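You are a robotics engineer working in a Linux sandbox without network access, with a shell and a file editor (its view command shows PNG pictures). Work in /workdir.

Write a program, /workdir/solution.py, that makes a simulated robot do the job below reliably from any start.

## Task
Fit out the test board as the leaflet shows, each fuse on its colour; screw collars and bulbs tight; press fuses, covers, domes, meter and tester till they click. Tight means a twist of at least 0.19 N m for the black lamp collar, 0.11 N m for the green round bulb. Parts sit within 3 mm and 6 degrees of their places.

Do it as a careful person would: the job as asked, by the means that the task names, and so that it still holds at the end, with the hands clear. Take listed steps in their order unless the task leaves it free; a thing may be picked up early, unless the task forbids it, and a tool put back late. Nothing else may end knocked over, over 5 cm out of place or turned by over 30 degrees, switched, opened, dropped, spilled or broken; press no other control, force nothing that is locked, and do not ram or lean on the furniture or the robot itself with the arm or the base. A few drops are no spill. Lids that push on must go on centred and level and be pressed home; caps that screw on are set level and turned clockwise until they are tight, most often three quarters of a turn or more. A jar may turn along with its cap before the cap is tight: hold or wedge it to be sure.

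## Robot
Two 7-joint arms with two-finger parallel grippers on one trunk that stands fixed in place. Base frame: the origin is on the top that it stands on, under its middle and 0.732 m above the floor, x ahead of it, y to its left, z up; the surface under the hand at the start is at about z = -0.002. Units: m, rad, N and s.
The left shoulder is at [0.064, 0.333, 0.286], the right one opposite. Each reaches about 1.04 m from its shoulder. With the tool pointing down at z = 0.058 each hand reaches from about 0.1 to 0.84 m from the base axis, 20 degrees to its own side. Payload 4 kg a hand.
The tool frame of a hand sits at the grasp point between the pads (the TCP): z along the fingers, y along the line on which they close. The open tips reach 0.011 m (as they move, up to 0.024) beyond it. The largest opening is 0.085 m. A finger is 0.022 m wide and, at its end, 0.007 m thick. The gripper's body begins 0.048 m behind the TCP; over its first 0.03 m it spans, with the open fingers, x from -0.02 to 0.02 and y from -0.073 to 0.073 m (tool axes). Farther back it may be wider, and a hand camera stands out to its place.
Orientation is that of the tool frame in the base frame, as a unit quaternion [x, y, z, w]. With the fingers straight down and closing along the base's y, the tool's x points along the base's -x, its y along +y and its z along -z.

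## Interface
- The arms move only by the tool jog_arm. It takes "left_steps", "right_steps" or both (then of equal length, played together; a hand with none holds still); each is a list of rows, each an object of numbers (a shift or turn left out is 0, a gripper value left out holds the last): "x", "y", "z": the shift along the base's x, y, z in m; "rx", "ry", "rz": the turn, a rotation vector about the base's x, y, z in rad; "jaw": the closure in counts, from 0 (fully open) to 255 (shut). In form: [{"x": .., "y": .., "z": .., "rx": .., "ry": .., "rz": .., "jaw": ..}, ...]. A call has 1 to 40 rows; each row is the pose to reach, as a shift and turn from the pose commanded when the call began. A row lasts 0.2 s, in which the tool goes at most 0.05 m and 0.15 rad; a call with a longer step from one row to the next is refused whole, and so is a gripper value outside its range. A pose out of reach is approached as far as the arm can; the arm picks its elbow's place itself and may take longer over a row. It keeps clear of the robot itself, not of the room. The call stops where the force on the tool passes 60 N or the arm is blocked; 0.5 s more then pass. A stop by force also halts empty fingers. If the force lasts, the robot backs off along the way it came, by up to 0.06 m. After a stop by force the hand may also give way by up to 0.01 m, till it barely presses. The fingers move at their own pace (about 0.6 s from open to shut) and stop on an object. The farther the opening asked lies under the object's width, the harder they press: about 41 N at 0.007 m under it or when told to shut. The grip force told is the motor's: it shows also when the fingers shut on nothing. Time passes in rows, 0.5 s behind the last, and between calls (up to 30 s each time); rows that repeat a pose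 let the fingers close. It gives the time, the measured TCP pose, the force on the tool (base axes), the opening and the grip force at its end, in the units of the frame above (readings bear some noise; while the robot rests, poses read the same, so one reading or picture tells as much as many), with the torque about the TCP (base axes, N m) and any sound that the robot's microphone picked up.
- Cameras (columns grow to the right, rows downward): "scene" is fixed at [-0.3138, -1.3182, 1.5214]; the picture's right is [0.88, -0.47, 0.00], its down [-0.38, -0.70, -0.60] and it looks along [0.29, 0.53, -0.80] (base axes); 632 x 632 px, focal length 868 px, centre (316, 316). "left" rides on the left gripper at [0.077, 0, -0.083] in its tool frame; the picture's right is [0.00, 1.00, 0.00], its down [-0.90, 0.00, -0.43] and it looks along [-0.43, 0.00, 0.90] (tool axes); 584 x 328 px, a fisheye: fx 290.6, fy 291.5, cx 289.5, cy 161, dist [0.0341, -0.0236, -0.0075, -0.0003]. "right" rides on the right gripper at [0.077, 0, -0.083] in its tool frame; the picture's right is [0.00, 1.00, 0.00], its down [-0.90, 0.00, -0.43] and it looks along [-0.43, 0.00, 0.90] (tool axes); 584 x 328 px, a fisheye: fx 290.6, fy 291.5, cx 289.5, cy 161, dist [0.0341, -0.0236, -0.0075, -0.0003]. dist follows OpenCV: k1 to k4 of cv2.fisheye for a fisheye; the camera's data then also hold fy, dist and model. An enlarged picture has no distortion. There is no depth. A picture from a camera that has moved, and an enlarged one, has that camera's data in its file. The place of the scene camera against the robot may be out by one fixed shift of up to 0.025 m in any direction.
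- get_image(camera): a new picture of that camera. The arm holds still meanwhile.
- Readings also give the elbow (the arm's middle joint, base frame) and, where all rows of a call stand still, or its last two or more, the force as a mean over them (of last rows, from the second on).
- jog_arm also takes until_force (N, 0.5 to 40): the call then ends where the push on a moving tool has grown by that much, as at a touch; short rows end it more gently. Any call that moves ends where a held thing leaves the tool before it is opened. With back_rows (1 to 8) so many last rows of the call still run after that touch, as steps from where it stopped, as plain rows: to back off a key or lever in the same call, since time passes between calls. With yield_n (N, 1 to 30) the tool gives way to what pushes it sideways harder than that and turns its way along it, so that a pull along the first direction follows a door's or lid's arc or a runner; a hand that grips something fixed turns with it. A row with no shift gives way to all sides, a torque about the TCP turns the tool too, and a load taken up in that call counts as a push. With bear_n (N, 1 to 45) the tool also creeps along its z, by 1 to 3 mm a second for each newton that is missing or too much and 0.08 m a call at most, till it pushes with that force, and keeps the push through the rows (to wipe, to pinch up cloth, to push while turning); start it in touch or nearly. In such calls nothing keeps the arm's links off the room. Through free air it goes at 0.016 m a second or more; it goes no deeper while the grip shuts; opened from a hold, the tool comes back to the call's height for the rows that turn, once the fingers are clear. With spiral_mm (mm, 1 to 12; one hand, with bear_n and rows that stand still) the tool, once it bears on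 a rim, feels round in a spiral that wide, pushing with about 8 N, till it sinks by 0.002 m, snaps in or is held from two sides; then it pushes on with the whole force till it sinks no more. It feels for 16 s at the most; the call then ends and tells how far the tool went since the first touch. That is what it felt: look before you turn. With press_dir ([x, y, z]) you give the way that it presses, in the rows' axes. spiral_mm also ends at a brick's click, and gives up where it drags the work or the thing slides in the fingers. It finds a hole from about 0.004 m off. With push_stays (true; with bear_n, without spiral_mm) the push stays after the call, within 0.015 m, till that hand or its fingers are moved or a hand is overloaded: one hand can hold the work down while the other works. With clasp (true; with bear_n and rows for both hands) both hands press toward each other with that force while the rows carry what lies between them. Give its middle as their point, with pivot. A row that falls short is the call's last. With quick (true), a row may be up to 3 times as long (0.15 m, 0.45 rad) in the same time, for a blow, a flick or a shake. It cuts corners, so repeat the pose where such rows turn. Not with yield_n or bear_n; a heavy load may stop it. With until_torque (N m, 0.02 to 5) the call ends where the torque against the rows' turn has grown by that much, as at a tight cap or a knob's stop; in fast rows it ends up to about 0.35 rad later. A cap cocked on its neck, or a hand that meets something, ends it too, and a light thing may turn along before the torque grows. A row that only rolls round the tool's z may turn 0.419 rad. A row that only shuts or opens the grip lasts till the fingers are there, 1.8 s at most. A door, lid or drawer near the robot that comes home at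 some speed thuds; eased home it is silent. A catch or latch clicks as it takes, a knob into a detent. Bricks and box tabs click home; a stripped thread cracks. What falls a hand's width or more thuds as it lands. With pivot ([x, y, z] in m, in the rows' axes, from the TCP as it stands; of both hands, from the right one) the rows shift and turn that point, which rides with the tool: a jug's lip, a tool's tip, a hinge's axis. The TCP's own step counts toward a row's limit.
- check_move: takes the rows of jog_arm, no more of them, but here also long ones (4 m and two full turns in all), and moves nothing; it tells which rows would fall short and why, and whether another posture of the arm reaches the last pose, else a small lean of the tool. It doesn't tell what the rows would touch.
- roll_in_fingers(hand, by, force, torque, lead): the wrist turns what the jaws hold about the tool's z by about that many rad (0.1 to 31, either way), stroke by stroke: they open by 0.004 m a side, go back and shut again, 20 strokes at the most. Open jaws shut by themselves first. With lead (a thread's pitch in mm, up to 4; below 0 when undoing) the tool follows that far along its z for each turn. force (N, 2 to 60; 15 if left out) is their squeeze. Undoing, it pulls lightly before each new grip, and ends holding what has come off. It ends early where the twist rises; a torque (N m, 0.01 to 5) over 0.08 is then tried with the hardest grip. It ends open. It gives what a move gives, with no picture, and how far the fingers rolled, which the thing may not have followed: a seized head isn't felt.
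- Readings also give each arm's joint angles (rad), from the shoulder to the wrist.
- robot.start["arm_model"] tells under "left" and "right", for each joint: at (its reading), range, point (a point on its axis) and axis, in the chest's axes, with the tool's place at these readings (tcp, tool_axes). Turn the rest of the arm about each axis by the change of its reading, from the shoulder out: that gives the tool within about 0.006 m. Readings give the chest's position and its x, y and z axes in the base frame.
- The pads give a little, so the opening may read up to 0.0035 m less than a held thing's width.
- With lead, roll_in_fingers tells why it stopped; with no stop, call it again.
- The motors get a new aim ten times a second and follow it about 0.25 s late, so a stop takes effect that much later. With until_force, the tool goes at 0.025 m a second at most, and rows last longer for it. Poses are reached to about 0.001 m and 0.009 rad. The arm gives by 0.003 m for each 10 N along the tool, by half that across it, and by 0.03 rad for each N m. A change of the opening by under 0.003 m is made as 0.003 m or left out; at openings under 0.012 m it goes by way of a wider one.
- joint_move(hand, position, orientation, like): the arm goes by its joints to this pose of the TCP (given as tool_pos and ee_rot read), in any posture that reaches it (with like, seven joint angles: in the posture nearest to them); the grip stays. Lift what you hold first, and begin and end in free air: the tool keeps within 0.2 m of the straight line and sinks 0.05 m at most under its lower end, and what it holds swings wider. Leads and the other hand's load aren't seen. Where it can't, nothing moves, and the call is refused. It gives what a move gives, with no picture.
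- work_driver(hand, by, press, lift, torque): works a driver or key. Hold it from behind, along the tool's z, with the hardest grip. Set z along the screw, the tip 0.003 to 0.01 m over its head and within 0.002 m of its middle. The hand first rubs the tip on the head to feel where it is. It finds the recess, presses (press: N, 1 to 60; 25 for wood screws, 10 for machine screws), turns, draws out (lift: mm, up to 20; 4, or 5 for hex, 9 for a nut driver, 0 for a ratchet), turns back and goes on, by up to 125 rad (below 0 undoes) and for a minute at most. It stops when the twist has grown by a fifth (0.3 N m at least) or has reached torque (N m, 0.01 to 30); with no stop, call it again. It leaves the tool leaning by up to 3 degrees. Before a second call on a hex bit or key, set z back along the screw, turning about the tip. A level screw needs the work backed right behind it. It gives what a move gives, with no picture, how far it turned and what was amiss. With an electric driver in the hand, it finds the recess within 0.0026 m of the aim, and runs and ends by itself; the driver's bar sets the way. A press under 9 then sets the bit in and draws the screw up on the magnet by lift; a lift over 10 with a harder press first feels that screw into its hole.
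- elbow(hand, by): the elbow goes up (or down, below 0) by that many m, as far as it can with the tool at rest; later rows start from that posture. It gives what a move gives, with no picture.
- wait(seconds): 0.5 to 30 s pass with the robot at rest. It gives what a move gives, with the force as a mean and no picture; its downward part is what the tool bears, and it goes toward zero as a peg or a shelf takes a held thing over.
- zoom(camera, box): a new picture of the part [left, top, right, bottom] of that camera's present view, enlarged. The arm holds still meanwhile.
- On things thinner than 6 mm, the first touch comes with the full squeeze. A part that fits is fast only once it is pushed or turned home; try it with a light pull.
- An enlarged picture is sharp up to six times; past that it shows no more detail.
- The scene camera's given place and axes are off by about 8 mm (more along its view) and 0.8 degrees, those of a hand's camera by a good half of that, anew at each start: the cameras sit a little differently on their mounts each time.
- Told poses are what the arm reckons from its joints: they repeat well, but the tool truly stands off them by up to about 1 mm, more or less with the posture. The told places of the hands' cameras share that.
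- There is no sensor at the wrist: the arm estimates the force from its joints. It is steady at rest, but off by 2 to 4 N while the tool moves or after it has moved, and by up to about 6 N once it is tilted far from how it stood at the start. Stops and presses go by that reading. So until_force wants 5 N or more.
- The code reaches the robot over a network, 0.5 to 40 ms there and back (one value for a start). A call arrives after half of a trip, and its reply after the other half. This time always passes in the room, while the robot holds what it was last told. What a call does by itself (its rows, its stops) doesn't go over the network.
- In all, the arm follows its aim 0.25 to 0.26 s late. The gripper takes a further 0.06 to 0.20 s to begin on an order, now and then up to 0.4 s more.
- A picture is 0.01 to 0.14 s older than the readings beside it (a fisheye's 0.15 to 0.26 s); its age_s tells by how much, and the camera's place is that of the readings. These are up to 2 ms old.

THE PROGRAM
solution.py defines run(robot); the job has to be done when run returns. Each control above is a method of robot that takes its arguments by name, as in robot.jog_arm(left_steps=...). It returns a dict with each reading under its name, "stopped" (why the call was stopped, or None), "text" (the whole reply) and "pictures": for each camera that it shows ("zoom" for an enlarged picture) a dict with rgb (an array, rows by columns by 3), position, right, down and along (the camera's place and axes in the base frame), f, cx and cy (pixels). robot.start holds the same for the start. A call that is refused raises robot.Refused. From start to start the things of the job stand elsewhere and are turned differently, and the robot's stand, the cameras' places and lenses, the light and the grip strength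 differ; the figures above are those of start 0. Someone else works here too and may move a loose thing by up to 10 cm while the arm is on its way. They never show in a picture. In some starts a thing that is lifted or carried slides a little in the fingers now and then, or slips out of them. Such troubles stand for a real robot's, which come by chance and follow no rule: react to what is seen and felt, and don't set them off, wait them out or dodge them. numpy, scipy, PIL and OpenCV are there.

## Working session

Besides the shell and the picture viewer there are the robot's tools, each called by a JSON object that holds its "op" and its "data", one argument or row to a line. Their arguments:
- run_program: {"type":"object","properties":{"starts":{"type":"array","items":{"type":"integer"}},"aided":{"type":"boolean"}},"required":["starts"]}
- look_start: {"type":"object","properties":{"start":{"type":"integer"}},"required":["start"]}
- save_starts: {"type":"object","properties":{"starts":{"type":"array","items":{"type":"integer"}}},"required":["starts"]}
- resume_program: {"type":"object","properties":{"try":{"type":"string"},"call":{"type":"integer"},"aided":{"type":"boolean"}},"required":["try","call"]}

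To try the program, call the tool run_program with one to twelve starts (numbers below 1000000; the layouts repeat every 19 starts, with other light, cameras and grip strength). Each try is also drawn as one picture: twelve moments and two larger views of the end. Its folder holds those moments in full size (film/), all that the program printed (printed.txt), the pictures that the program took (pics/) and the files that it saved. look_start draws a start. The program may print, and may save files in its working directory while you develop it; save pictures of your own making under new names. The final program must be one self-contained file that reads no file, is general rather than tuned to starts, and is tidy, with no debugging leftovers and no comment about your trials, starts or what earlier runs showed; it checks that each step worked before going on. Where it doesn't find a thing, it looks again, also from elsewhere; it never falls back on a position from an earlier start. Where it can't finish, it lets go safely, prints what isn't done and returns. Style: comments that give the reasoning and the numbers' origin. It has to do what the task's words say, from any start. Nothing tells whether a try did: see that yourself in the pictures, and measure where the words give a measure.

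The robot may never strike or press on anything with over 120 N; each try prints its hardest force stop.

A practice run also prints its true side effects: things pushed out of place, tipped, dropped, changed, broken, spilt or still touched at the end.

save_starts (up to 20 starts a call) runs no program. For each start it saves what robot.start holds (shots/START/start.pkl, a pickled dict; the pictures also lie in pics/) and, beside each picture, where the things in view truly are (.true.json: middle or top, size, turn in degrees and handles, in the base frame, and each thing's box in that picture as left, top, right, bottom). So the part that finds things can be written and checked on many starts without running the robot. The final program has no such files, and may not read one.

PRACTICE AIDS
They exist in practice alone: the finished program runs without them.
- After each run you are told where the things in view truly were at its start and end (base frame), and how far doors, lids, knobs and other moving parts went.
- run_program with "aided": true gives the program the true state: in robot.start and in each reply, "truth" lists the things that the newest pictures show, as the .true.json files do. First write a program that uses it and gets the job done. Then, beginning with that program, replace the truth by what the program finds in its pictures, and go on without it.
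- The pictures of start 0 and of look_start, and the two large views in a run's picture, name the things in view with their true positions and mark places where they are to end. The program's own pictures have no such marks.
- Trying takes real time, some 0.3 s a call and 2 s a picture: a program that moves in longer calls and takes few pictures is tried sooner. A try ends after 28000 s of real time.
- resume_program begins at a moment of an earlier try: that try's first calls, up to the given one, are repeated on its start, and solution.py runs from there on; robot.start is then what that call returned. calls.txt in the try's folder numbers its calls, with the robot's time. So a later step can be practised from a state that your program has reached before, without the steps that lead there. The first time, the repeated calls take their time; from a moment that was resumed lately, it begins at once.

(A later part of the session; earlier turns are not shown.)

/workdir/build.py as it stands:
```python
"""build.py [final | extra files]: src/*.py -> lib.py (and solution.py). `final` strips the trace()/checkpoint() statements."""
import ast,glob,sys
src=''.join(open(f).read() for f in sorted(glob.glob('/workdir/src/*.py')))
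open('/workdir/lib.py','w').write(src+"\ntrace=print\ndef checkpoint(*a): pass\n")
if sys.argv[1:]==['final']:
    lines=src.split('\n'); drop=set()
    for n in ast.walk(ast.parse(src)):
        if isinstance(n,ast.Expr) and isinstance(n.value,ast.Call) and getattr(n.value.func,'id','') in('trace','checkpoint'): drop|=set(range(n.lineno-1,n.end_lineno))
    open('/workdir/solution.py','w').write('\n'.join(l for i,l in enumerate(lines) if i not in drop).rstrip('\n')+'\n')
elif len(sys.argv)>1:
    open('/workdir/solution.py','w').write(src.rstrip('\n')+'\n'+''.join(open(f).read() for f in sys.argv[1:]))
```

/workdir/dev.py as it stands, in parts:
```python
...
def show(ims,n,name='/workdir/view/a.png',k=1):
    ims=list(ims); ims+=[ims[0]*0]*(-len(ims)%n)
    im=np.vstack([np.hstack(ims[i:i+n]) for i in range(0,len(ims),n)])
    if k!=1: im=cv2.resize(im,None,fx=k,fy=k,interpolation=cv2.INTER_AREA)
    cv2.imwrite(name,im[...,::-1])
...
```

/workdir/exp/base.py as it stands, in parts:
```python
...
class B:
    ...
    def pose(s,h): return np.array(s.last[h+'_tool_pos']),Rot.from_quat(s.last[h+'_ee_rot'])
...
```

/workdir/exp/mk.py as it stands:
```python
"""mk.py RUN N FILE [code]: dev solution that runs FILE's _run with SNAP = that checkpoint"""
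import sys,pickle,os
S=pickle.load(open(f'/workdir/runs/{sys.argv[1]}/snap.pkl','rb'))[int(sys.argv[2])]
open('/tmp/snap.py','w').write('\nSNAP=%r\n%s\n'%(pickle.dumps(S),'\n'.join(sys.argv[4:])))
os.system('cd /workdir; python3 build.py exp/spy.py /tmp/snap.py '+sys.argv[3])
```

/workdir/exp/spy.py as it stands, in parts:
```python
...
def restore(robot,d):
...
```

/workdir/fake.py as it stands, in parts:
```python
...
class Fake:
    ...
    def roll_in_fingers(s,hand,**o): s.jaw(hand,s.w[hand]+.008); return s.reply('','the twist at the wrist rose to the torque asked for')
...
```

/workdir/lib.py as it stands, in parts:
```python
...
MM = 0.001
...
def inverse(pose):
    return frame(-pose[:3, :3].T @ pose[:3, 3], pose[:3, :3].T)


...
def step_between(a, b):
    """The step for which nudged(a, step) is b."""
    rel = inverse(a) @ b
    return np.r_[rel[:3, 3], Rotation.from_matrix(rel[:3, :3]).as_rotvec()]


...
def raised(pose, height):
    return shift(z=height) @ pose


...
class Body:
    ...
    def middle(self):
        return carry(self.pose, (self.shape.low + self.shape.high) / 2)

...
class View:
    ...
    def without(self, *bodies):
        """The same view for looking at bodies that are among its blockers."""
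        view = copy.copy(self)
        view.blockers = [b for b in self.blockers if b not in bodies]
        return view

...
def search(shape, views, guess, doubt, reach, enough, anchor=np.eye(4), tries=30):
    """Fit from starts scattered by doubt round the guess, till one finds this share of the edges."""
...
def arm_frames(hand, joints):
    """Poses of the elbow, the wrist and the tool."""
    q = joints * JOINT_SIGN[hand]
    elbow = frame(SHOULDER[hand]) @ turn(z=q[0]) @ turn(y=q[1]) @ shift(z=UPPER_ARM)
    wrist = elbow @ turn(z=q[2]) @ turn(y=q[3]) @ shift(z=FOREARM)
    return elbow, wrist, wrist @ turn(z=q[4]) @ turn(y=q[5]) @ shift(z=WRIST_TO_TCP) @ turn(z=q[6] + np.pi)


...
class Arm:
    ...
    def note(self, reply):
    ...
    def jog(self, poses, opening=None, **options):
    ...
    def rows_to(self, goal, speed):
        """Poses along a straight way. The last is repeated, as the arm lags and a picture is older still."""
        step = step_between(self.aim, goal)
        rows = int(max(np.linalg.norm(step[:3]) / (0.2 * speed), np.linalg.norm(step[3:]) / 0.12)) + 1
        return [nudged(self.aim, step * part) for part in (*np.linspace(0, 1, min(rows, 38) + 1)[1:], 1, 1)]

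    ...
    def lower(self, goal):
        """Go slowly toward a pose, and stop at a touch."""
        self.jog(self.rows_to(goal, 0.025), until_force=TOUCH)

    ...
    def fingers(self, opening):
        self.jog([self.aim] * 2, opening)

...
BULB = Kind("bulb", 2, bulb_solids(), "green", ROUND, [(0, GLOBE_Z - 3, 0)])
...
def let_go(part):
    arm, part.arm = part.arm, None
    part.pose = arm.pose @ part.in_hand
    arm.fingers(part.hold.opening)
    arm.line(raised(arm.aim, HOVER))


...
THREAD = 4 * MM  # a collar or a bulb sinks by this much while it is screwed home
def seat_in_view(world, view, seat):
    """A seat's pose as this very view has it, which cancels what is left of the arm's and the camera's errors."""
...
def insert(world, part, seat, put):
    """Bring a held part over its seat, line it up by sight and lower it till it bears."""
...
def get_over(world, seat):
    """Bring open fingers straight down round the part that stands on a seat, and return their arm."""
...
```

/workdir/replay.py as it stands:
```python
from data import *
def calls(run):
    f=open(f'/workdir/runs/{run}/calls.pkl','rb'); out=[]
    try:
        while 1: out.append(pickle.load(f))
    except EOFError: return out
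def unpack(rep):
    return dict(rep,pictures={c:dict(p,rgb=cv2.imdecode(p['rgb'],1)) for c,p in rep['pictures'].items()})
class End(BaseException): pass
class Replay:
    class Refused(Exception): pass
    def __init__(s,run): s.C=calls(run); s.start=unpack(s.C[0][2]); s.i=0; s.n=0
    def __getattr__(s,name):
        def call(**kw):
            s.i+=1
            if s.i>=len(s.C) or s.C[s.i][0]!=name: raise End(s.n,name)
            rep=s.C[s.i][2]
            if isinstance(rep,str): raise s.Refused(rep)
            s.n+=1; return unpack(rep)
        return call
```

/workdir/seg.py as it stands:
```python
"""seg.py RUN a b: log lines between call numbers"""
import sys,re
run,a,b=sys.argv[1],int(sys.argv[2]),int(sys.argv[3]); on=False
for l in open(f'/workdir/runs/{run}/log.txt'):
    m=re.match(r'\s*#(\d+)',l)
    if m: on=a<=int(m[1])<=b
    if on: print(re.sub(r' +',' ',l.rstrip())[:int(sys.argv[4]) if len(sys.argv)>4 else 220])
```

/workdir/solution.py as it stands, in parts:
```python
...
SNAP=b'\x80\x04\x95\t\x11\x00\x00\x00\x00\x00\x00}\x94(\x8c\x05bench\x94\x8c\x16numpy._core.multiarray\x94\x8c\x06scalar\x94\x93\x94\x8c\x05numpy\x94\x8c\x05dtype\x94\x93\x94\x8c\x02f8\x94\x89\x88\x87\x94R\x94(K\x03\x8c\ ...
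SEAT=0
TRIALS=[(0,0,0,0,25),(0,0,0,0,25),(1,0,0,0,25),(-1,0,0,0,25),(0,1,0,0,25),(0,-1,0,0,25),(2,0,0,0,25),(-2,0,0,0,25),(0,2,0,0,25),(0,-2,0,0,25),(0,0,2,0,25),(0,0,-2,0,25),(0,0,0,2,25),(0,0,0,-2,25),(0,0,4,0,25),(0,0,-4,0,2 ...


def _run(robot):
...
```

```bash
cd /workdir && cat > exp/refs2.py <<'EOF'
import sys; sys.path.insert(0,'/workdir')
from replay import *
import glob,pickle
out=[]
for d in sorted(glob.glob('/workdir/runs/021_*')):
    run=d.split('/')[-1]; C=calls(run); n=-1; last=None
    for k,c in enumerate(C):
        if c[0]=='joint_move':
            h=c[1]['hand']; q0=np.array(last[h+'_joint angles']); q1=np.array(c[1]['like'])
            out.append((run,n,h,q0,q1,last[h+'_grip_force'],isinstance(c[2],str),None if isinstance(c[2],str) else (np.array(c[2][h+'_joint angles']),c[2]['t']-last['t'])))
        if not isinstance(c[2],str):
            n+=1
            if 'right_joint angles' in c[2]: last=c[2]
pickle.dump(out,open('/tmp/moves.pkl','wb'))
EOF
python3 exp/refs2.py; python3 - <<'EOF'
import sys; sys.path.insert(0,'/workdir')
from lib import *
import pickle
np.set_printoptions(precision=2,suppress=True,linewidth=220)
M=pickle.load(open('/tmp/moves.pkl','rb')); print(len(M))
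rows=[]
for run,n,h,q0,q1,g,ref,got in M:
    P=[arm_frames(h,q)[2] for q in np.linspace(q0,q1,21)]
    up=np.array([p[2,:3] for p in P])  # vertical in tool axes
    a0=np.arccos(np.clip(up@up[0],-1,1)); a1=np.arccos(np.clip(up@up[-1],-1,1))
    if got and np.abs(got[0]-q1).max()>.15: print('DIFF',run,n,h,q0,q1,got[0],g)
    rows.append((q0[5]*q1[5]<0,g>5,ref,np.degrees((a0.max()-a0[-1])),np.degrees(np.minimum(a0,a1).max()),np.degrees(a0[-1]),run[-3:],n))
for load in (0,1): print('load',load,'cross',sum(r[0] and r[1]==load for r in rows),'refused',sum(r[0] and r[1]==load and r[2] for r in rows))
for r in sorted([r for r in rows if r[1] and (r[0] or r[5]>20)],key=lambda r:-r[5])[:45]: print('cross' if r[0] else '-','REF' if r[2] else 'ok','%.0f %.0f %.0f'%r[3:6],*r[6:],end=' | ')
EOF
```

```text
1389
DIFF 021_start133 29 right [ 0.09  0.06 -0.03  1.49  0.01  1.15  0.01] [ 0.89  0.01 -0.    1.54  0.    1.15 -0.  ] [ 0.48  0.02 -0.41  1.53  0.01  1.14 -0.  ] 0.1
DIFF 021_start134 35 left [-1.5   0.13  0.09  1.4  -0.01  1.61  0.02] [-0.24  0.    0.    1.53 -0.    1.16  0.  ] [-0.55  0.01 -0.32  1.52  0.01  1.16 -0.01] 0.0
DIFF 021_start134 79 right [-1.48  0.13  0.12  1.4  -0.01  1.61  0.02] [-0.45 -0.    0.06  1.52 -0.02  1.68 -0.08] [-0.65 -0.   -0.14  1.52 -0.02  1.68 -0.08] 0.0
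DIFF 021_start135 4 left [-0.35  0.06 -0.47  1.49  0.03  1.6   3.02] [ 0.6  -0.05  0.    1.57 -0.33  1.31  0.85] [ 0.39 -0.04 -0.19  1.57 -0.34  1.32  0.86] 0.1
DIFF 021_start135 9 left [ 0.8   0.43  0.01  1.47 -0.01  1.24 -1.57] [ 0.96 -0.   -0.    1.64  0.    1.06 -0.  ] [ 0.81  0.   -0.14  1.64 -0.01  1.06  0.  ] 0.1
DIFF 021_start135 26 right [ 0.94 -0.13 -0.06  1.56 -0.01  1.26  0.01] [-0.09 -0.03 -0.    1.56  0.    1.17 -0.  ] [ 0.13 -0.04  0.22  1.56  0.    1.18  0.  ] 0.0
DIFF 021_start142 26 right [ 0.9  -0.26 -0.02  1.69 -0.01  1.26  0.02] [-0.23 -0.05 -0.    1.6  -0.    1.15  0.  ] [-0.08 -0.05  0.15  1.6   0.01  1.15 -0.  ] 0.0
DIFF 021_start143 29 right [-0.93  0.21  0.02  1.31 -0.01  1.17  0.02] [-0.15  0.03  0.01  1.5  -0.01  1.17  0.01] [-0.29  0.03 -0.14  1.5   0.    1.16  0.  ] 0.1
DIFF 021_start143 47 right [-0.47 -0.08  0.04  1.62 -0.01  1.16  0.01] [-1.64 -0.   -0.    1.56  0.    1.14 -0.  ] [-1.15 -0.02  0.48  1.57  0.01  1.14 -0.  ] 0.0
DIFF 021_start143 62 right [ 2.4  -0.4  -0.04  1.78 -0.03  1.57  0.06] [ 1.73 -0.72 -0.08  1.44 -0.28  1.36  0.16] [ 2.65 -0.62 -0.23  1.44 -2.57 -1.47  2.54] 0.0
DIFF 021_start143 69 right [-0.61  0.18  0.06  1.44 -0.09  1.28 -0.21] [-0.03 -0.02 -0.    1.58  0.44  1.54 -1.45] [-0.18 -0.02 -0.14  1.57  0.43  1.53 -1.44] 0.2
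DIFF 021_start143 520 right [-1.57  0.83  0.04  1.26  0.54  0.72 -0.2 ] [-1.55  0.78  0.    1.49  1.21 -0.01 -0.27] [-1.57  0.78 -0.03  1.49  1.04 -0.01 -0.09] 44.8
DIFF 021_start143 684 right [-1.78 -0.12  0.1   1.66 -0.43  1.57  1.51] [-0.28 -0.01  0.05  1.55  0.    1.54  0.06] [-0.46 -0.   -0.12  1.55 -0.    1.55  0.07] 0.1
DIFF 021_start143 691 right [ 1.22  0.1  -0.01  1.44  0.43  1.51 -1.38] [-0.15 -0.01 -0.    1.55  0.02  1.46 -0.12] [ 0.2  -0.02  0.34  1.56  0.03  1.47 -0.12] 0.1
DIFF 021_start146 58 left [-1.49  0.13  0.1   1.4  -0.02  1.61  0.02] [-0.57  0.02  0.08  1.44 -0.01  1.63  0.02] [-0.72  0.03 -0.08  1.44 -0.01  1.64  0.01] 0.1
DIFF 021_start147 30 right [-1.5   0.13  0.09  1.4  -0.01  1.61  0.02] [-0.75 -0.    0.05  1.54 -0.01  1.38  0.01] [-1.03  0.   -0.24  1.53 -0.01  1.38  0.01] 0.0
DIFF 021_start147 33 right [-0.03 -0.14 -0.03  1.68 -0.    1.15  0.01] [-0.8  -0.   -0.01  1.54 -0.    1.38  0.  ] [-0.65 -0.01  0.14  1.54  0.    1.38  0.  ] 0.0
DIFF 021_start147 480 right [-1.52  0.13  0.07  1.4  -0.01  1.61  0.02] [ 0.47 -0.01 -0.    1.57  0.4   1.79 -2.02] [-0.04  0.   -0.5   1.55  0.4   1.79 -2.01] 0.0
DIFF 021_start149 18 right [-0.02  0.05 -0.02  1.65  0.13  1.46  0.67] [ 1.58 -0.02 -0.    1.9   0.27  1.32  1.33] [ 0.15  0.02 -1.42  1.88  0.29  1.31  1.34] 0.1
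DIFF 021_start149 67 right [-0.04 -0.11  0.01  1.6  -0.01  1.42  0.02] [-0.81  0.01 -0.01  1.5  -0.    1.52  0.01] [-0.56  0.01  0.25  1.5  -0.01  1.52  0.02] 0.1
DIFF 021_start150 17 right [-1.53  0.13  0.04  1.4  -0.    1.61  0.  ] [ 0.11 -0.02  0.02  1.71  0.11  1.52  0.48] [-0.39 -0.01 -0.46  1.7   0.11  1.52  0.5 ] 0.0
DIFF 021_start151 68 left [-1.51  0.13  0.08  1.4  -0.01  1.61  0.02] [-0.52 -0.02 -0.04  1.53 -0.02  1.68 -0.04] [-0.87 -0.01 -0.38  1.52 -0.02  1.68 -0.03] 0.1
load 0 cross 19 refused 0
load 1 cross 25 refused 10
- ok 0 53 108 135 424 | - REF 4 59 77 151 536 | - ok 0 57 77 150 398 | cross REF 0 40 77 147 494 | - ok 0 34 68 149 525 | - ok 0 32 63 135 421 | - REF 0 32 61 143 568 | cross ok 0 29 58 149 434 | - ok 0 28 56 150 458 | - ok 0 29 55 147 532 | cross ok 0 26 55 142 605 | - REF 0 27 54 142 606 | cross ok 0 28 53 146 440 | cross ok 0 25 51 151 502 | cross ok 0 24 49 134 429 | - ok 0 24 49 135 487 | - ok 0 24 49 149 472 | cross ok 0 24 48 150 457 | cross REF 0 24 47 149 471 | - ok 0 23 47 134 430 | - ok 0 22 46 147 534 | cross ok 0 23 46 146 408 | - ok 0 23 45 147 515 | cross REF 0 25 45 143 567 | - ok 0 22 45 142 557 | - REF 0 22 44 146 409 | - ok 0 21 43 151 501 | - ok 0 21 43 135 490 | - ok 0 22 43 139 422 | - ok 0 20 41 147 440 | - ok 0 20 41 139 421 | - ok 0 20 41 143 519 | - ok 0 19 40 149 492 | cross REF 0 20 39 142 558 | - ok 0 17 36 147 439 | - ok 0 17 36 135 489 | - ok 0 18 35 147 513 | - ok 0 18 35 134 467 | - ok 0 17 35 139 481 | - ok 0 17 35 143 522 | - ok 0 17 35 135 425 | - ok 0 17 35 147 535 | - ok 0 17 35 142 559 | cross REF 0 16 34 135 488 | cross REF 0 18 34 149 494 | 
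```

```bash
cd /workdir && grep -h "REFUSED" runs/0{0,1}*/log.txt 2>/dev/null | cut -c1-150 | sort | uniq -c | sort -rn | head; grep -c REFUSED runs/01[0-8]*/log.txt | grep -v ":0"; for r in runs/017* runs/018*; do grep -B1 "joint_move REFUSED" $r/log.txt | grep -v REFUSED | grep -v "^--" | sed -E "s/ +/ /g" | cut -c1-140 | head -4 | sed "s/^/${r: -3}/"; done
```

```text
     21   # joint_move REFUSED it found no way there; nothing moved
runs/010_start4/log.txt:2
runs/018_start125/log.txt:3
runs/018_start126/log.txt:16
125 #499 1039.2 joint_move r {} [ 735.3 -414.6 532.3] F [-3.0, -3.5, -1.1] Tz 0.51 w 44.0 50.2 
126 #369 642.7 joint_move l {} [ 164.2 -342.2 152.9] F [0.6, -0.3, -1.2] Tz -0.15 w 34.0 41.7 
126 #469 912.4 joint_move r {} [ 633. -684.7 296.8] F [-0.9, 0.1, 0.6] Tz -0.11 w 43.9 41.9 
126 #470 915.7 joint_move r {} [ 632.4 -684.8 417.7] F [0.5, -0.3, 1.1] Tz -0.32 w 43.9 41.9 
126 #471 917.9 joint_move r {} [ 631.9 -686.9 538.7] F [1.5, -1.9, -1.1] Tz -0.16 w 43.9 41.5 
```

```bash
cd /workdir && python3 seg.py 021_start147 487 506 150 | grep -v identify; python3 seg.py 021_start149 428 444 150 | grep -v identify; python3 - <<'EOF'
from replay import *
ims=[]
for run,a,b in (('021_start147',488,506),('021_start149',428,444)):
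    C=[c for c in calls(run) if not isinstance(c[2],str)]
    for i in [i for i in range(a,b) if C[i][0]=='zoom'][-5:]:
        im=unpack(C[i][2])['pictures']['zoom']['rgb'].copy(); cv2.putText(im,str(i),(3,18),0,.7,(255,0,255),2); ims.append(im)
show(ims,5,k=.5)
EOF
```

```text
 #487 zoom r
 settle 0.76 [ 404.24 -344.87 9.24]
 #488 999.4 jog_arm r {'until_force': 8.0, 'rows': 10, 'dz': -35.5} [ 396.2 -325.1 60.1] F [0.4, 1.1, -0.3] Tz 0.06 w 54.8 0.1
 #489 zoom r
 settle 0.82 [ 403.64 -346.38 8.43]
 #490 1000.5 jog_arm r {'rows': 3, 'dz': -0.1} [ 396.6 -327.1 60.2] F [0.2, -0.2, -2.1] Tz 0.09 w 54.8 0.1
 #491 1003.0 jog_arm r {'until_force': 8.0, 'rows': 10, 'dz': -35.7} [ 396.7 -326.3 24.5] F [-0.4, 2.4, -0.6] Tz 0.04 w 54.8 0.1
 #492 1004.6 jog_arm r {'rows': 2, 'dz': 0.0} [ 396.8 -326.1 24.6] F [-0.4, 2.3, -0.4] Tz 0.05 w 44.9 38.9
 #493 1006.3 jog_arm r {'rows': 5, 'dz': 70.0} [ 396.7 -326.1 94.8] F [-0.1, 2.7, -3.5] Tz -0.13 w 44.9 38.5
 #494 1008.1 joint_move r {} [ 398.3 -327. 145. ] F [0.4, 2.6, -5.1] Tz -0.17 w 44.9 38.9
 # joint_move REFUSED it found no way there; nothing moved
 #495 1016.6 jog_arm r {'rows': 40, 'dz': 18.3} [ 419.5 -174.7 163.1] F [-0.2, 2.5, 1.0] Tz 0.22 w 44.9 38.5
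 #496 1019.3 jog_arm r {'rows': 11, 'dz': 36.6} [ 367.5 -151.5 200.1] F [0.5, 1.0, 0.0] Tz 0.29 w 44.9 39.1
 #497 1024.2 joint_move r {} [ 367.6 -151. 149.5] F [-1.4, 2.3, 2.0] Tz 0.13 w 44.9 38.8
 #498 zoom r
 in hand 0.93 [ 0.56 0.29 0.19 -5.86 14.73 -2.21]
 board 0.77 [0.79 0.29 0.05]
 #499 1025.7 jog_arm r {'rows': 4, 'dz': -38.6} [ 369. -150.3 111.3] F [1.8, 0.9, 3.3] Tz 0.66 w 44.9 38.4
 #500 zoom r
 in hand 0.94 [ 0.48 0.4 -0.36 -6.84 14.47 -2.26]
 board 0.78 [0.88 0.56 0.07]
 #501 1027.1 jog_arm r {'until_force': 8.0, 'rows': 9, 'dz': -32.7} [ 369.2 -150.4 105. ] F [-0.1, 0.6, 3.3] Tz 0.39 w 44.9 38.4 stopped in row 4 (rig
 lowered [-0.06 0.56 24.4 ]
 #502 1028.2 jog_arm r {'rows': 3, 'dz': 6.6} [ 369.1 -151.4 111.1] F [-0.3, 2.1, 0.8] Tz 0.26 w 44.9 39.0
 #503 zoom r
 in hand 0.93 [ 0.24 0.35 0.01 -6.43 16.91 -2.23]
 board 0.78 [1.06 0.44 0.28]
 #504 1029.6 jog_arm r {'until_force': 8.0, 'rows': 9, 'dz': -33.2} [ 369.4 -150.6 104.8] F [0.7, 2.5, 3.9] Tz 0.36 w 44.9 39.1 stopped in row 4 (righ
 lowered [-0.02 0.32 24.4 ]
 #505 1030.7 jog_arm r {'rows': 3, 'dz': 6.6} [ 369.4 -150.9 111.1] F [-1.0, 1.7, 2.0] Tz 0.18 w 44.9 39.0
 #506 zoom r
 in hand 0.92 [ 0.26 0.5 0.01 -7.83 21.49 -2.28]
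 board 0.78 [1.05 0.38 0.35]
 #428 906.4 jog_arm r {'rows': 3, 'dz': 0.3} [ 453. -454.5 102. ] F [-1.0, 1.5, -2.2] Tz -0.07 w 54.3 0.0
 #429 908.9 jog_arm r {'until_force': 8.0, 'rows': 10, 'dz': -35.9} [ 452.9 -455. 65.5] F [-0.9, 1.3, -1.6] Tz -0.09 w 54.3 0.0
 #430 zoom r
 settle 0.83 [ 470.23 -442.67 13.87]
 #431 911.5 jog_arm r {'until_force': 8.0, 'rows': 10, 'dz': -35.7} [ 453.4 -454.9 30. ] F [-0.6, 1.2, -1.6] Tz -0.03 w 54.3 0.0
 #432 913.4 jog_arm r {'rows': 2, 'dz': 0.0} [ 453.4 -455. 30.1] F [-0.6, 1.2, -1.6] Tz -0.03 w 44.1 42.3
 #433 914.9 jog_arm r {'rows': 5, 'dz': 70.0} [ 452.7 -454.9 100.4] F [-0.9, 1.4, -2.1] Tz -0.13 w 44.1 42.5
 #434 916.3 joint_move r {} [ 451.9 -455.1 151.3] F [-0.1, 0.9, -2.7] Tz -0.09 w 44.1 42.2
 #435 920.7 joint_move r {} [ 521.1 -493.5 158.7] F [-0.5, 0.5, -0.6] Tz -0.09 w 44.1 42.1
 #436 925.3 joint_move r {} [ 398.9 -138. 205.2] F [-0.9, 0.0, -3.6] Tz 0.02 w 43.2 39.4
 #437 926.9 joint_move r {} [ 398.9 -138.3 154.9] F [-1.3, 0.4, -2.2] Tz -0.05 w 43.2 39.4
 #438 zoom r
 in hand 0.95 [-1.03 0.24 1.26 -5.19 9.3 0.96]
 board 0.81 [ 1.91 -2.14 -1.21]
 #439 928.4 jog_arm r {'rows': 4, 'dz': -41.8} [ 401. -140.2 113.5] F [-0.6, 0.6, -2.2] Tz 0.06 w 43.2 39.3
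 #440 zoom r
 in hand 0.93 [-1.09 0.25 1.75 -5.2 16.45 1.02]
 board 0.85 [ 1.54 -0.6 -0.54]
 #441 930.0 jog_arm r {'until_force': 8.0, 'rows': 9, 'dz': -32.7} [ 403. -140.1 101.9] F [1.1, 0.4, -0.8] Tz -0.16 w 43.2 39.4 stopped in row 5 (righ
 lowered [ 2.12 -1.92 19.12]
 #442 931.1 jog_arm r {'rows': 3, 'dz': 11.8} [ 400.8 -138.7 113.6] F [-1.7, 1.9, -3.3] Tz -0.14 w 43.2 39.5
 #443 zoom r
 in hand 0.92 [-1.2 0.44 1.2 -6.78 30.22 1. ]
 board 0.84 [ 1.17 -0.6 -0.6 ]
 #444 932.7 jog_arm r {'until_force': 8.0, 'rows': 9, 'dz': -32.8} [ 402.7 -138.3 103.2] F [0.0, -0.8, -1.1] Tz -0.06 w 43.2 40.1 stopped in row 5 (ri
 lowered [ 2.18 0.43 20.24]
```

View /workdir/view/a.png

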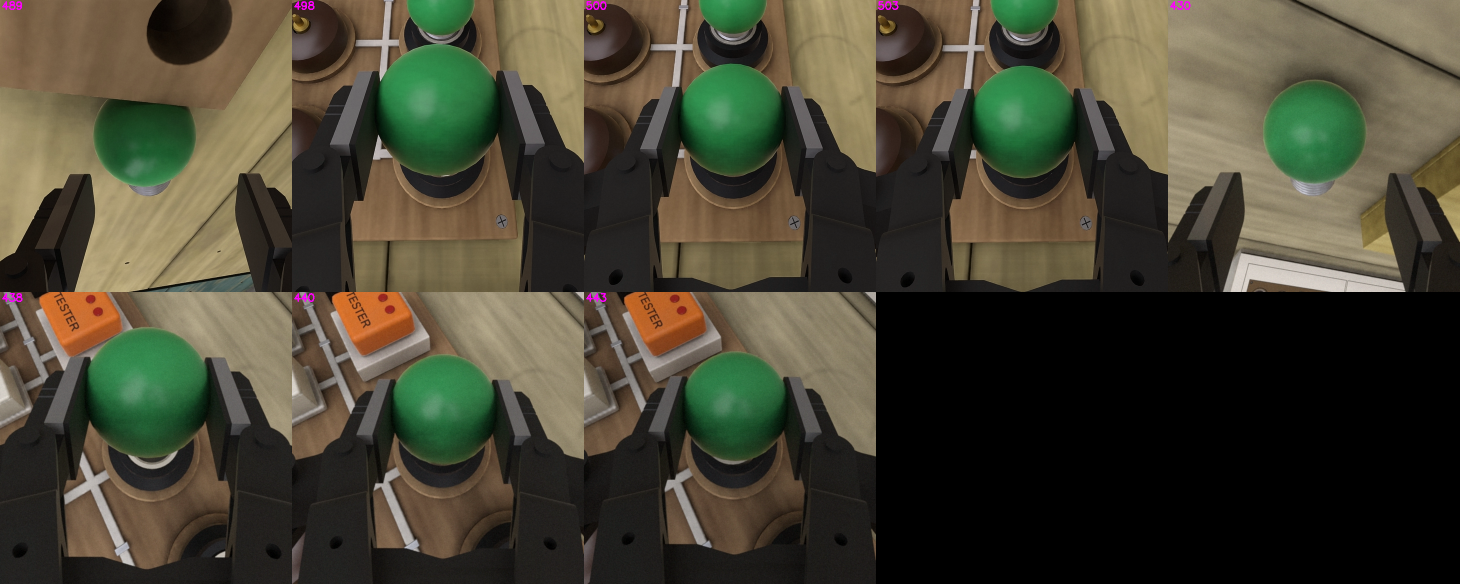

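```bash
cd /workdir && cat > exp/catch2.py <<'EOF'


def _run(robot):
    world,steps=restore(robot,_pickle.loads(SNAP))
    arm=world.arms[1]; seat=steps[8][0]
    part=min((p for p in world.parts if p.kind is BULB),key=lambda p:np.linalg.norm(p.middle[:2]-(.215,-.35)))
    part.pose=world.board.pose@seat.pose; part.arm,part.hold=arm,BULB.holds[0]; part.in_hand=inverse(arm.pose)@part.pose
    seat.part,seat.arm,part.fitted=part,arm,True
    z0=arm.pose[2,3]-.3e-3
    def say(what,r): print(what,'z %.1f'%((arm.pose[2,3]-z0)*1e3),(r['stopped'] or '')[:70],r['right_ft_force'],r.get('fingers rolled',''),r.get('heard') or '')
    def relift():
        r=arm.jog(arm.rows_to(raised(arm.aim,z0+.014-arm.aim[2,3]),.015),until_force=10); say('up',r)
        if not r['stopped']: say('down',arm.jog(arm.rows_to(raised(arm.aim,-.018),.015),until_force=8))
    if MODE==0: relift(); relift(); return
    let_go(part); part.pose=raised(world.board.pose@seat.pose,THREAD); get_over(world,seat); z0=arm.pose[2,3]-THREAD
    arm.lower(raised(arm.aim,-THREAD))
    view=world.view(arm,part.middle,.07); p,s=search(part.shape,[view.without(*world.parts)],world.board.pose@seat.pose,(.004,.004,.02,.1,.1,.1),5*MM,.9,tries=5); print('seen',s,step_between(seat_in_view(world,world.view(arm,part.middle,.1),seat),p)*1e3)
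    if MODE==2: arm.fingers(0); relift()
    for k in range(3):
        r=arm.note(robot.roll_in_fingers(hand='right',by=20,force=20,torque=.46,lead=2)); say('roll',r)
        if r['stopped']: break
EOF
python3 exp/mk.py 021_start139 405 exp/catch2.py "MODE=1"; ALL=1 python3 brief.py '021_*' '018_*' | grep -E "^#[0-9]+ (tester|meter)" | sed -E 's/ [shb][0-9]+//g; s/to \[.*\]//; s/\.\.+//' | awk '{$1="";$5="";$6="";print}' | sort | cut -c1-110 | column -c 220; grep -n "def tester_solids" -A8 src/15_things.py
```

```text
68:def tester_solids():
69-    solids = [(block(span(0, 46), span(0, 45), (20, 46), 3.5), "orange"),
70-              (block(span(11, 8), span(0, 4), (0, 20)), "any")]
71-    for side in (-1, 1):
72-        solids.append((block(span(-11, 4), span(11 * side, 6.4), (3.2, 20)), "any"))
73-    return solids + [(lathe([(3.9, 46.2)], 10, y), "red") for y in (-11, 0, 11)]
74-
75-
76-def holder_solids():bash: column: command not found
```

{"op": "resume_program", "data": {
  "try": "021_start139",
  "call": 428
}}

```text
start 139: the program ran to its end; ended at 1050 s after 14 calls; force stops 0; side effects: none; picture: runs/023_start139/film.png
truly, at the start (base frame, m): porcelain tumbler switch middle [0.187, -0.142, 0.011], turned 68.0 degrees; porcelain lamp holder middle [0.606, -0.533, 0.006], turned 11.0 degrees; porcelain tumbler switch middle [0.248, 0.017, 0.011], turned -60.0 degrees; porcelain lamp holder middle [0.562, -0.634, 0.006], turned 120.0 degrees; red cartridge fuse middle [0.062, -0.08, 0.001], turned 109.0 degrees; yellow cartridge fuse middle [0.408, 0.217, 0.001], turned 4.0 degrees; blue cartridge fuse middle [0.463, 0.033, 0.001], turned 103.0 degrees; porcelain fuse cover middle [0.636, 0.11, 0.006], turned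 79.0 degrees; porcelain fuse cover middle [0.284, 0.127, 0.006], turned 168.0 degrees; porcelain fuse cover middle [0.237, 0.259, 0.006], turned -74.0 degrees; brown switch dome middle [0.515, 0.229, 0.003], turned -88.0 degrees; brown switch dome middle [0.166, -0.496, 0.003], turned 153.0 degrees; square volt meter middle [0.513, 0.119, 0.007], turned 123.0 degrees; orange socket tester middle [0.257, -0.651, 0.012], turned 102.0 degrees; black lamp collar middle [0.388, -0.666, 0.005], turned 104.0 degrees; black lamp collar middle [0.588, -0.44, 0.005], turned -145.0 degrees
truly, at the end (base frame, m): porcelain tumbler switch middle [0.336, -0.355, 0.035], turned 100.0 degrees; porcelain lamp holder middle [0.424, -0.253, 0.03], turned 25.0 degrees; porcelain tumbler switch middle [0.322, -0.27, 0.035], turned -81.0 degrees; porcelain lamp holder middle [0.439, -0.338, 0.03], turned 136.0 degrees; yellow cartridge fuse middle [0.3, -0.128, 0.027], turned -81.0 degrees; blue cartridge fuse middle [0.309, -0.186, 0.027], turned 99.0 degrees; porcelain fuse cover middle [0.29, -0.071, 0.03], turned 99.0 degrees; porcelain fuse cover middle [0.299, -0.128, 0.03], turned -81.0 degrees; porcelain fuse cover middle [0.308, -0.186, 0.03], turned -81.0 degrees; brown switch dome middle [0.322, -0.27, 0.027], turned -122.0 degrees; brown switch dome middle [0.336, -0.355, 0.027], turned -154.0 degrees; square volt meter middle [0.395, -0.069, 0.025], turned -81.0 degrees; orange socket tester middle [0.409, -0.153, 0.034], turned -81.0 degrees; black lamp collar middle [0.425, -0.254, 0.029], turned 158.0 degrees; black lamp collar middle [0.439, -0.339, 0.029], turned -135.0 degrees; green round bulb middle [0.423, -0.254, 0.057], turned 2.0 degrees
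seen 0.8908827304840088 [ 0.36 -1.13  0.24 13.91 -7.29  1.98]
roll z 1.1  [-1.1, 1.5, -1.3] 16.406 
roll z 2.3  [-2.0, 2.6, 0.4] 12.566 
roll z 2.6  [-1.1, 0.7, -0.7] 12.566
```

```bash
cd /workdir && python3 exp/mk.py 021_start139 405 exp/catch2.py "MODE=2"; ALL=1 python3 brief.py '021_*' '018_*' | grep -E "^#[0-9]+ (tester|meter)" | sed -E 's/ [shb][0-9]+//g; s/to \[[^]]*\]//; s/\.\.+//' | awk '{$1="";$5="";$6="";print}' | sort | cut -c1-100 | tr -s ' ' | paste - - -
```

```text
 meter L 0 !a move was cut short: stopped in row 5 (left hand): held thing left to !NOTE lost mete	 meter L 0 z0.09 <snap@32>	 meter L 0 z0.26 <snap@34>
 meter L 0 z0.71 <snap@32>	 meter L 0 z0.85 <snap@22>	 meter L 0 z1.14 <snap@22>
 meter R 0 !meter is not where it was H +met93	 meter R 0 z-0.08 <snap@40>	 meter R 0 z0.05 <snap@22>
 meter R 0 z0.06 <snap@32>	 meter R 0 z0.08 <snap@32>	 meter R 0 z0.18 <snap@22>
 meter R 0 z0.3 <snap@22>	 meter R 0 z0.69 <snap@22>	 meter R 0 z1.03 <snap@22>
 meter R 0 z1.06 <snap@32>	 meter R 0 z1.15 <snap@22>	 meter R 0 z1.23 <snap@22>
 meter R 0 z1.23 <snap@34>	 meter R 0 z1.56 <snap@22> !no tester can be got at!!!!!!!!! !NOTE giving up a tester could not be	 meter R 9 z0.89 <snap@34>
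 tester L -18 z8.58 <snap@34>	 tester L -9 z8.71 <snap@22>	 tester L 0 z11.75 z9.73 <snap@40>
 tester L 18 z10.11 <snap@32>	 tester L 5 to None	 tester L 9 z11.67 z10.63 REF !50 is not a number from 1 to 45 !tester does not sit as it should
 tester L 9 z12.41 z13.01 z19.17 z19.25 !tester does not go in	 tester L 9 z9.95 <snap@22>	 tester R -45 z12.88 z12.66 z10.61 <snap@22> H H...................................... H..........
 tester R -9 !a move was cut short: stopped (right hand): held thing left tool; comm !NOTE lost te	 tester R -9 z4.19 <snap@22>	 tester R -9 z9.29 <snap@22>
 tester R -9 z9.95 <snap@22>	 tester R 0 z17.66 z3.56 <snap@22>	 tester R 18 z10.71 <snap@32>
 tester R 18 z3.52 <snap@22>	 tester R 9 z10.32 <snap@32>	 tester R 9 z10.33 <snap@32>
 tester R 9 z11.62 z12.27 z10.35 <snap@32>	 tester R 9 z11.95 z10.57 <snap@22>	 tester R 9 z4.82 <snap@22>
 tester R 9 z9.69 <snap@32>		
```

{"op": "resume_program", "data": {
  "try": "021_start139",
  "call": 428
}}

```text
start 139: the program ran to its end; ended at 914 s after 14 calls; force stops 0; side effects: none; picture: runs/024_start139/film.png
truly, at the start (base frame, m): porcelain tumbler switch middle [0.187, -0.142, 0.011], turned 68.0 degrees; porcelain lamp holder middle [0.606, -0.533, 0.006], turned 11.0 degrees; porcelain tumbler switch middle [0.248, 0.017, 0.011], turned -60.0 degrees; porcelain lamp holder middle [0.562, -0.634, 0.006], turned 120.0 degrees; red cartridge fuse middle [0.062, -0.08, 0.001], turned 109.0 degrees; yellow cartridge fuse middle [0.408, 0.217, 0.001], turned 4.0 degrees; blue cartridge fuse middle [0.463, 0.033, 0.001], turned 103.0 degrees; porcelain fuse cover middle [0.636, 0.11, 0.006], turned 79.0 degrees; porcelain fuse cover middle [0.284, 0.127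, 0.006], turned 168.0 degrees; porcelain fuse cover middle [0.237, 0.259, 0.006], turned -74.0 degrees; brown switch dome middle [0.515, 0.229, 0.003], turned -88.0 degrees; brown switch dome middle [0.166, -0.496, 0.003], turned 153.0 degrees; square volt meter middle [0.513, 0.119, 0.007], turned 123.0 degrees; orange socket tester middle [0.257, -0.651, 0.012], turned 102.0 degrees; black lamp collar middle [0.388, -0.666, 0.005], turned 104.0 degrees; black lamp collar middle [0.588, -0.44, 0.005], turned -145.0 degrees
truly, at the end (base frame, m): porcelain tumbler switch middle [0.336, -0.355, 0.035], turned 100.0 degrees; porcelain lamp holder middle [0.425, -0.254, 0.03], turned 43.0 degrees; porcelain tumbler switch middle [0.322, -0.27, 0.035], turned -81.0 degrees; porcelain lamp holder middle [0.439, -0.338, 0.03], turned 136.0 degrees; porcelain fuse cover middle [0.29, -0.071, 0.03], turned 99.0 degrees; porcelain fuse cover middle [0.299, -0.128, 0.03], turned -81.0 degrees; porcelain fuse cover middle [0.308, -0.186, 0.03], turned -81.0 degrees; brown switch dome middle [0.322, -0.27, 0.027], turned -122.0 degrees; brown switch dome middle [0.336, -0.355, 0.027], turned -154.0 degrees; square volt meter middle [0.395, -0.069, 0.025], turned -81.0 degrees; orange socket tester middle [0.409, -0.153, 0.034], turned -81.0 degrees; black lamp collar middle [0.425, -0.254, 0.029], turned 158.0 degrees; black lamp collar middle [0.439, -0.339, 0.029], turned -135.0 degrees; green round bulb middle [0.425, -0.254, 0.058], turned 46.0 degrees; green round bulb middle [0.519, -0.345, 0.009], turned -56.0 degrees; leaflet middle [0.715, -0.275, 0.123], turned -81.0 degrees
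seen 0.8786527514457703 [  0.46  -1.14   0.34  14.04 -11.23   2.51]
up z 3.3 stopped in row 2 (right hand): the force on the tool changed by as muc [-2.1, 0.6, -1.8]  
roll z -1.3 the twist at the wrist rose to the torque asked for [-3.4, -1.7, -1.6] 9.442
```

```bash
cd /workdir && python3 seg.py 021_start143 120 140 165 | grep -v identify; python3 seg.py 021_start151 361 374 165 | grep -v identify;  python3 seg.py 021_start148 224 260 150 | grep -v "identify\|zoom\|joint_move"
```

```text
 #120 255.0 joint_move r {} [ 209.9 -366. 115. ] F [-0.2, -0.1, -1.1] Tz -0.08 w 20.5 45.1
 #121 zoom r
 in hand 0.81 [-0.57 0.09 0.4 -0.51 -4.33 2.49]
 board 0.87 [ 0.65 0.37 -0.49]
 #122 256.7 jog_arm r {'rows': 5, 'dz': -49.6} [ 209.9 -365.8 65.7] F [1.1, 1.2, 0.3] Tz 0.0 w 20.5 44.6
 #123 zoom r
 in hand 0.86 [-0.33 -0.06 0.02 0.24 -2.33 0.27]
 board 0.84 [ 0.59 0.29 -0.33]
 #124 258.3 jog_arm r {'until_force': 8.0, 'rows': 7, 'dz': -22.6} [ 210.2 -365.8 54.9] F [-0.6, 0.0, -1.4] Tz -0.13 w 20.5 44.7 stopped in row 5 (right hand): touch
 lowered [ 0.11 -0.05 9.48]
 #125 260.9 jog_arm r {'bear_n': 22, 'rows': 10, 'dz': 0.0} [ 210.8 -365.7 53.4] F [2.0, -0.5, 20.9] Tz 0.06 w 20.5 44.3
 #126 263.4 jog_arm r {'bear_n': 32, 'rows': 10, 'dz': 0.0} [ 211.4 -366. 49.6] F [3.4, 0.2, 32.6] Tz -0.08 w 20.5 44.9
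 #127 265.9 jog_arm r {'bear_n': 6, 'rows': 10, 'dz': 0.0} [ 211.3 -366. 49.6] F [2.9, 0.7, 5.7] Tz -0.08 w 20.5 44.6
 #128 267.6 jog_arm r {'rows': 2, 'dz': 0.0} [ 211.3 -366. 49.6] F [-1.0, -0.2, -0.8] Tz -0.08 w 31.3 0.0
 #129 269.1 jog_arm r {'rows': 5, 'dz': 70.0} [ 209.6 -366. 118.1] F [0.5, 0.4, -1.6] Tz -0.13 w 31.3 0.1
 #130 270.3 jog_arm r {'rows': 2, 'dz': 0.0} [ 209.6 -366. 118.1] F [0.5, 0.4, -1.7] Tz -0.13 w 0.0 32.8
 #131 271.6 jog_arm r {'rows': 4, 'dz': -30.8} [ 212.4 -366.1 87. ] F [1.2, 1.3, 0.0] Tz 0.12 w 0.0 32.7
 #132 273.5 jog_arm r {'until_force': 8.0, 'rows': 8, 'dz': -25.0} [ 212.3 -366.1 66.8] F [0.0, 0.5, 1.0] Tz 0.04 w 0.0 34.3 stopped in row 7 (right hand): touch
 #133 276.0 jog_arm r {'bear_n': 30, 'rows': 10, 'dz': 0.0} [ 212.4 -366.1 66.6] F [0.1, 0.2, 31.2] Tz 0.05 w 0.0 34.9
 #134 278.5 jog_arm r {'bear_n': 40, 'rows': 10, 'dz': 0.0} [ 212.4 -366. 66.5] F [0.2, 0.2, 40.2] Tz 0.05 w 0.0 34.7
 # jog_arm REFUSED 50 is not a number from 1 to 45
SETBACK 50 is not a number from 1 to 45
CHECKPOINT 134 cpu 40 real 396
 #135 280.1 jog_arm r {'rows': 5, 'dz': 70.0} [ 212.3 -365.6 123.6] F [0.6, 0.0, -2.5] Tz -0.11 w 0.0 33.0
SETBACK the yellow fuse does not sit as it should
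CHECKPOINT 135 cpu 40 real 397
== yellow fuse left lean 0 cost 1.33 0.71 to [-52. 92.]
 #136 282.0 jog_arm l {'rows': 2, 'dz': 0.0} [ 60.3 700.2 405.8] F [1.7, 1.4, -1.0] Tz 0.14 w 31.3 0.0
 #137 284.5 joint_move r {} [ 249.8 -568.3 235.2] F [-0.2, 0.5, -1.1] Tz -0.06 w 0.0 33.1
 #138 287.0 joint_move r {} [ 59. -699.8 405.8] F [1.5, 0.1, -0.3] Tz 0.05 w 0.0 32.9
 #139 289.3 joint_move l {} [317.1 639.1 710.8] F [-1.0, 1.9, -2.6] Tz -0.25 w 31.3 0.0
 #140 291.6 joint_move l {} [563.6 501.9 614.8] F [-1.7, 2.5, -3.4] Tz 0.03 w 31.3 0.1
 #361 664.9 jog_arm l {'rows': 3, 'dz': 12.3} [ 396.4 -102.9 92. ] F [-0.2, -0.3, -0.8] Tz 0.08 w 45.8 41.6
 #362 zoom l
 in hand 0.88 [ 0.46 0.12 -0.12 6.29 -23.2 3.24]
 board 0.73 [1.35 0.55 0.83]
 #363 666.7 jog_arm l {'until_force': 8.0, 'rows': 8, 'dz': -26.4} [ 397.2 -103.2 78.1] F [2.4, -1.7, -3.4] Tz 0.07 w 45.8 41.8 stopped in row 6 (left hand): touch
 lowered [ 0.14 0.08 10.63]
 #364 669.2 jog_arm l {'bear_n': 22, 'rows': 10, 'dz': 0.0} [ 397.7 -103.4 70.7] F [-3.2, 5.8, 22.1] Tz 0.15 w 45.8 41.7
 #365 671.7 jog_arm l {'bear_n': 32, 'rows': 10, 'dz': 0.0} [ 397.7 -103.4 70.6] F [-5.3, 8.2, 30.8] Tz 0.06 w 45.8 41.7
 #366 674.2 jog_arm l {'bear_n': 6, 'rows': 10, 'dz': 0.0} [ 397.5 -103.3 70.6] F [0.4, 0.4, 4.7] Tz 0.06 w 45.8 41.2
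 #367 675.8 jog_arm l {'rows': 2, 'dz': 0.0} [ 397.6 -103.3 70.5] F [-0.4, -0.2, 0.5] Tz 0.1 w 54.9 0.1
 #368 677.3 jog_arm l {'rows': 5, 'dz': 70.0} [ 396.8 -103.3 137.1] F [-0.1, 1.2, -0.7] Tz -0.01 w 54.9 0.0
 #369 678.6 jog_arm l {'rows': 2, 'dz': 0.0} [ 396.8 -103.3 136.9] F [-0.1, 1.2, -0.7] Tz -0.02 w 0.0 33.5
 #370 679.7 jog_arm l {'rows': 3, 'dz': -23.5} [ 397.8 -102.9 113.9] F [-0.5, 1.3, 0.9] Tz 0.08 w 0.0 33.9
 #371 681.6 jog_arm l {'until_force': 8.0, 'rows': 7, 'dz': -25.0} [ 398.1 -103.3 93.5] F [-1.5, 2.2, 7.5] Tz 0.08 w 0.0 32.0
 #372 684.1 jog_arm l {'bear_n': 30, 'rows': 10, 'dz': 0.0} [ 398.9 -104.6 91.9] F [-4.8, 6.7, 29.9] Tz 0.09 w 0.0 32.2
 #373 686.6 jog_arm l {'bear_n': 40, 'rows': 10, 'dz': 0.0} [ 398.8 -104.7 91.8] F [-7.4, 9.9, 40.1] Tz 0.13 w 0.0 31.9
 # jog_arm REFUSED 50 is not a number from 1 to 45
SETBACK 50 is not a number from 1 to 45
CHECKPOINT 373 cpu 67 real 965
 #374 688.1 jog_arm l {'rows': 5, 'dz': 70.0} [ 398.6 -102.4 138.3] F [-0.2, 1.2, 0.3] Tz 0.01 w 0.0 34.0
SETBACK the tester does not sit as it should
CHECKPOINT 374 cpu 67 real 967
== tester left lean 0 cost 0.12 0.05 to [52. 50.]
 #224 427.8 jog_arm r {'rows': 5, 'dz': 70.0} [ 119. -231.2 99.1] F [-1.1, 0.0, 0.2] Tz 0.0 w 42.2 43.2
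 in hand 0.63 [-0.32 0.03 -1.35 -0.47 -3.55 -1.59]
 board 0.74 [ 0.59 -0.01 -0.39]
 #227 435.6 jog_arm r {'rows': 5, 'dz': -59.1} [ 248.3 -422.6 61.9] F [-1.2, 1.2, 1.0] Tz -0.16 w 42.2 43.3
 in hand 0.77 [-0.42 -0.05 -0.46 -3.1 -6.84 0.04]
 board 0.67 [ 0.51 -0.18 0.2 ]
 #229 437.2 jog_arm r {'until_force': 8.0, 'rows': 5, 'dz': -12.1} [ 249.7 -423. 52.8] F [-2.0, -0.6, 1.4] Tz -0.13 w 42.2 43.4 stopped in row 4 (righ
 lowered [ 0.62 -0.37 0.64]
 #230 438.3 jog_arm r {'rows': 2, 'dz': 0.0} [ 249.7 -423. 52.8] F [-2.0, -0.4, 0.8] Tz -0.13 w 52.4 0.0
 #231 439.8 jog_arm r {'rows': 5, 'dz': 70.0} [ 249.6 -423.6 123.2] F [-2.6, -0.2, 0.2] Tz -0.36 w 52.4 0.0
 board 0.75 [ 0.75 -0.19 -0.19]
 inspect 0.75 [ 0.46 -2.15 2.44 -9.01 3.27 7.27]
SETBACK the switch does not sit as it should
CHECKPOINT 232 cpu 55 real 622
== switch right lean 9 cost 0.57 1.15 to [-52. -52.]
 #233 442.9 jog_arm r {'rows': 2, 'dz': 0.0} [ 249.5 -423.6 123.1] F [-2.7, -0.4, 0.2] Tz -0.36 w 52.4 0.1
 settle 0.72 [ 252.98 -422.62 50.56]
 #237 445.9 jog_arm r {'rows': 3, 'dz': -0.4} [ 253.9 -425.1 123. ] F [-0.4, 0.2, 1.6] Tz -0.05 w 52.4 0.1
 #238 448.0 jog_arm r {'until_force': 8.0, 'rows': 8, 'dz': -27.0} [ 253.8 -424.6 96.1] F [-1.7, 0.0, 1.0] Tz -0.07 w 52.4 0.0
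 settle 0.65 [ 253.19 -422.06 49.78]
 #240 450.6 jog_arm r {'until_force': 8.0, 'rows': 10, 'dz': -35.6} [ 253.8 -423.6 60.6] F [-1.1, -0.8, 1.7] Tz -0.06 w 52.4 0.1
 #241 451.9 jog_arm r {'rows': 2, 'dz': 0.0} [ 254.2 -423.3 61.8] F [-0.7, -1.8, 3.3] Tz -0.03 w 11.6 43.8
 #242 453.2 jog_arm r {'rows': 2, 'dz': 0.0} [ 254. -422.8 60.6] F [-0.2, 0.0, 2.0] Tz 0.03 w 52.0 0.1
SETBACK the fingers did not close on the switch
CHECKPOINT 242 cpu 57 real 640
 #243 454.7 jog_arm r {'rows': 5, 'dz': 70.0} [ 254. -422.8 130.6] F [-0.7, -0.1, 0.7] Tz -0.24 w 52.0 0.1
== switch right lean 9 cost 1.55 1.12 to [-52. -52.]
 #244 457.5 jog_arm r {'rows': 2, 'dz': 0.0} [ 253.9 -422.8 130.5] F [-0.8, -0.1, 0.8] Tz -0.23 w 52.0 0.1
 settle 0.72 [ 255.19 -420.81 52.48]
 #248 460.1 jog_arm r {'rows': 3, 'dz': -0.1} [ 257. -422.8 130.6] F [-1.8, -0.7, 0.7] Tz -0.1 w 52.0 0.0
 #249 462.4 jog_arm r {'until_force': 8.0, 'rows': 9, 'dz': -32.3} [ 256.3 -422.4 97.8] F [-0.1, 0.7, 1.6] Tz 0.01 w 52.0 0.1
 settle 0.79 [ 251.12 -416.94 43.46]
 #251 463.6 jog_arm r {'rows': 3, 'dz': -0.3} [ 252.3 -419. 98.1] F [-0.4, -0.3, 1.6] Tz -0.08 w 52.0 0.1
 #252 466.3 jog_arm r {'until_force': 8.0, 'rows': 11, 'dz': -43.7} [ 252.1 -418.7 54.4] F [-0.9, -0.8, 1.8] Tz 0.04 w 52.0 0.1
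 #253 467.6 jog_arm r {'rows': 2, 'dz': 0.0} [ 252.2 -418.8 54.5] F [-1.0, -1.1, 2.0] Tz 0.05 w 42.2 44.0
 #254 469.1 jog_arm r {'rows': 5, 'dz': 70.0} [ 251.8 -418.7 124.1] F [-0.5, 1.2, 0.1] Tz -0.17 w 42.2 43.6
 in hand 0.79 [ 0.54 0.07 -1.96 0.51 5.2 -2.26]
 board 0.75 [ 0.84 0.21 -0.45]
 #257 471.6 jog_arm r {'rows': 5, 'dz': -58.6} [ 251.4 -418.5 62.5] F [-1.0, -0.1, 2.3] Tz -0.01 w 42.2 43.8
 in hand 0.85 [ 0.25 0.11 -1.83 -0.75 8.6 -2.36]
 board 0.72 [ 0.84 0.08 -0.12]
 #259 473.2 jog_arm r {'until_force': 8.0, 'rows': 5, 'dz': -11.8} [ 251.2 -418.1 54.3] F [-1.5, 0.0, 2.3] Tz -0.15 w 42.2 43.8 stopped in row 5 (righ
 lowered [-0.41 0.08 1.38]
 #260 474.3 jog_arm r {'rows': 2, 'dz': 0.0} [ 251.2 -418. 54.3] F [-1.3, -0.2, 2.1] Tz -0.13 w 52.4 0.1
```

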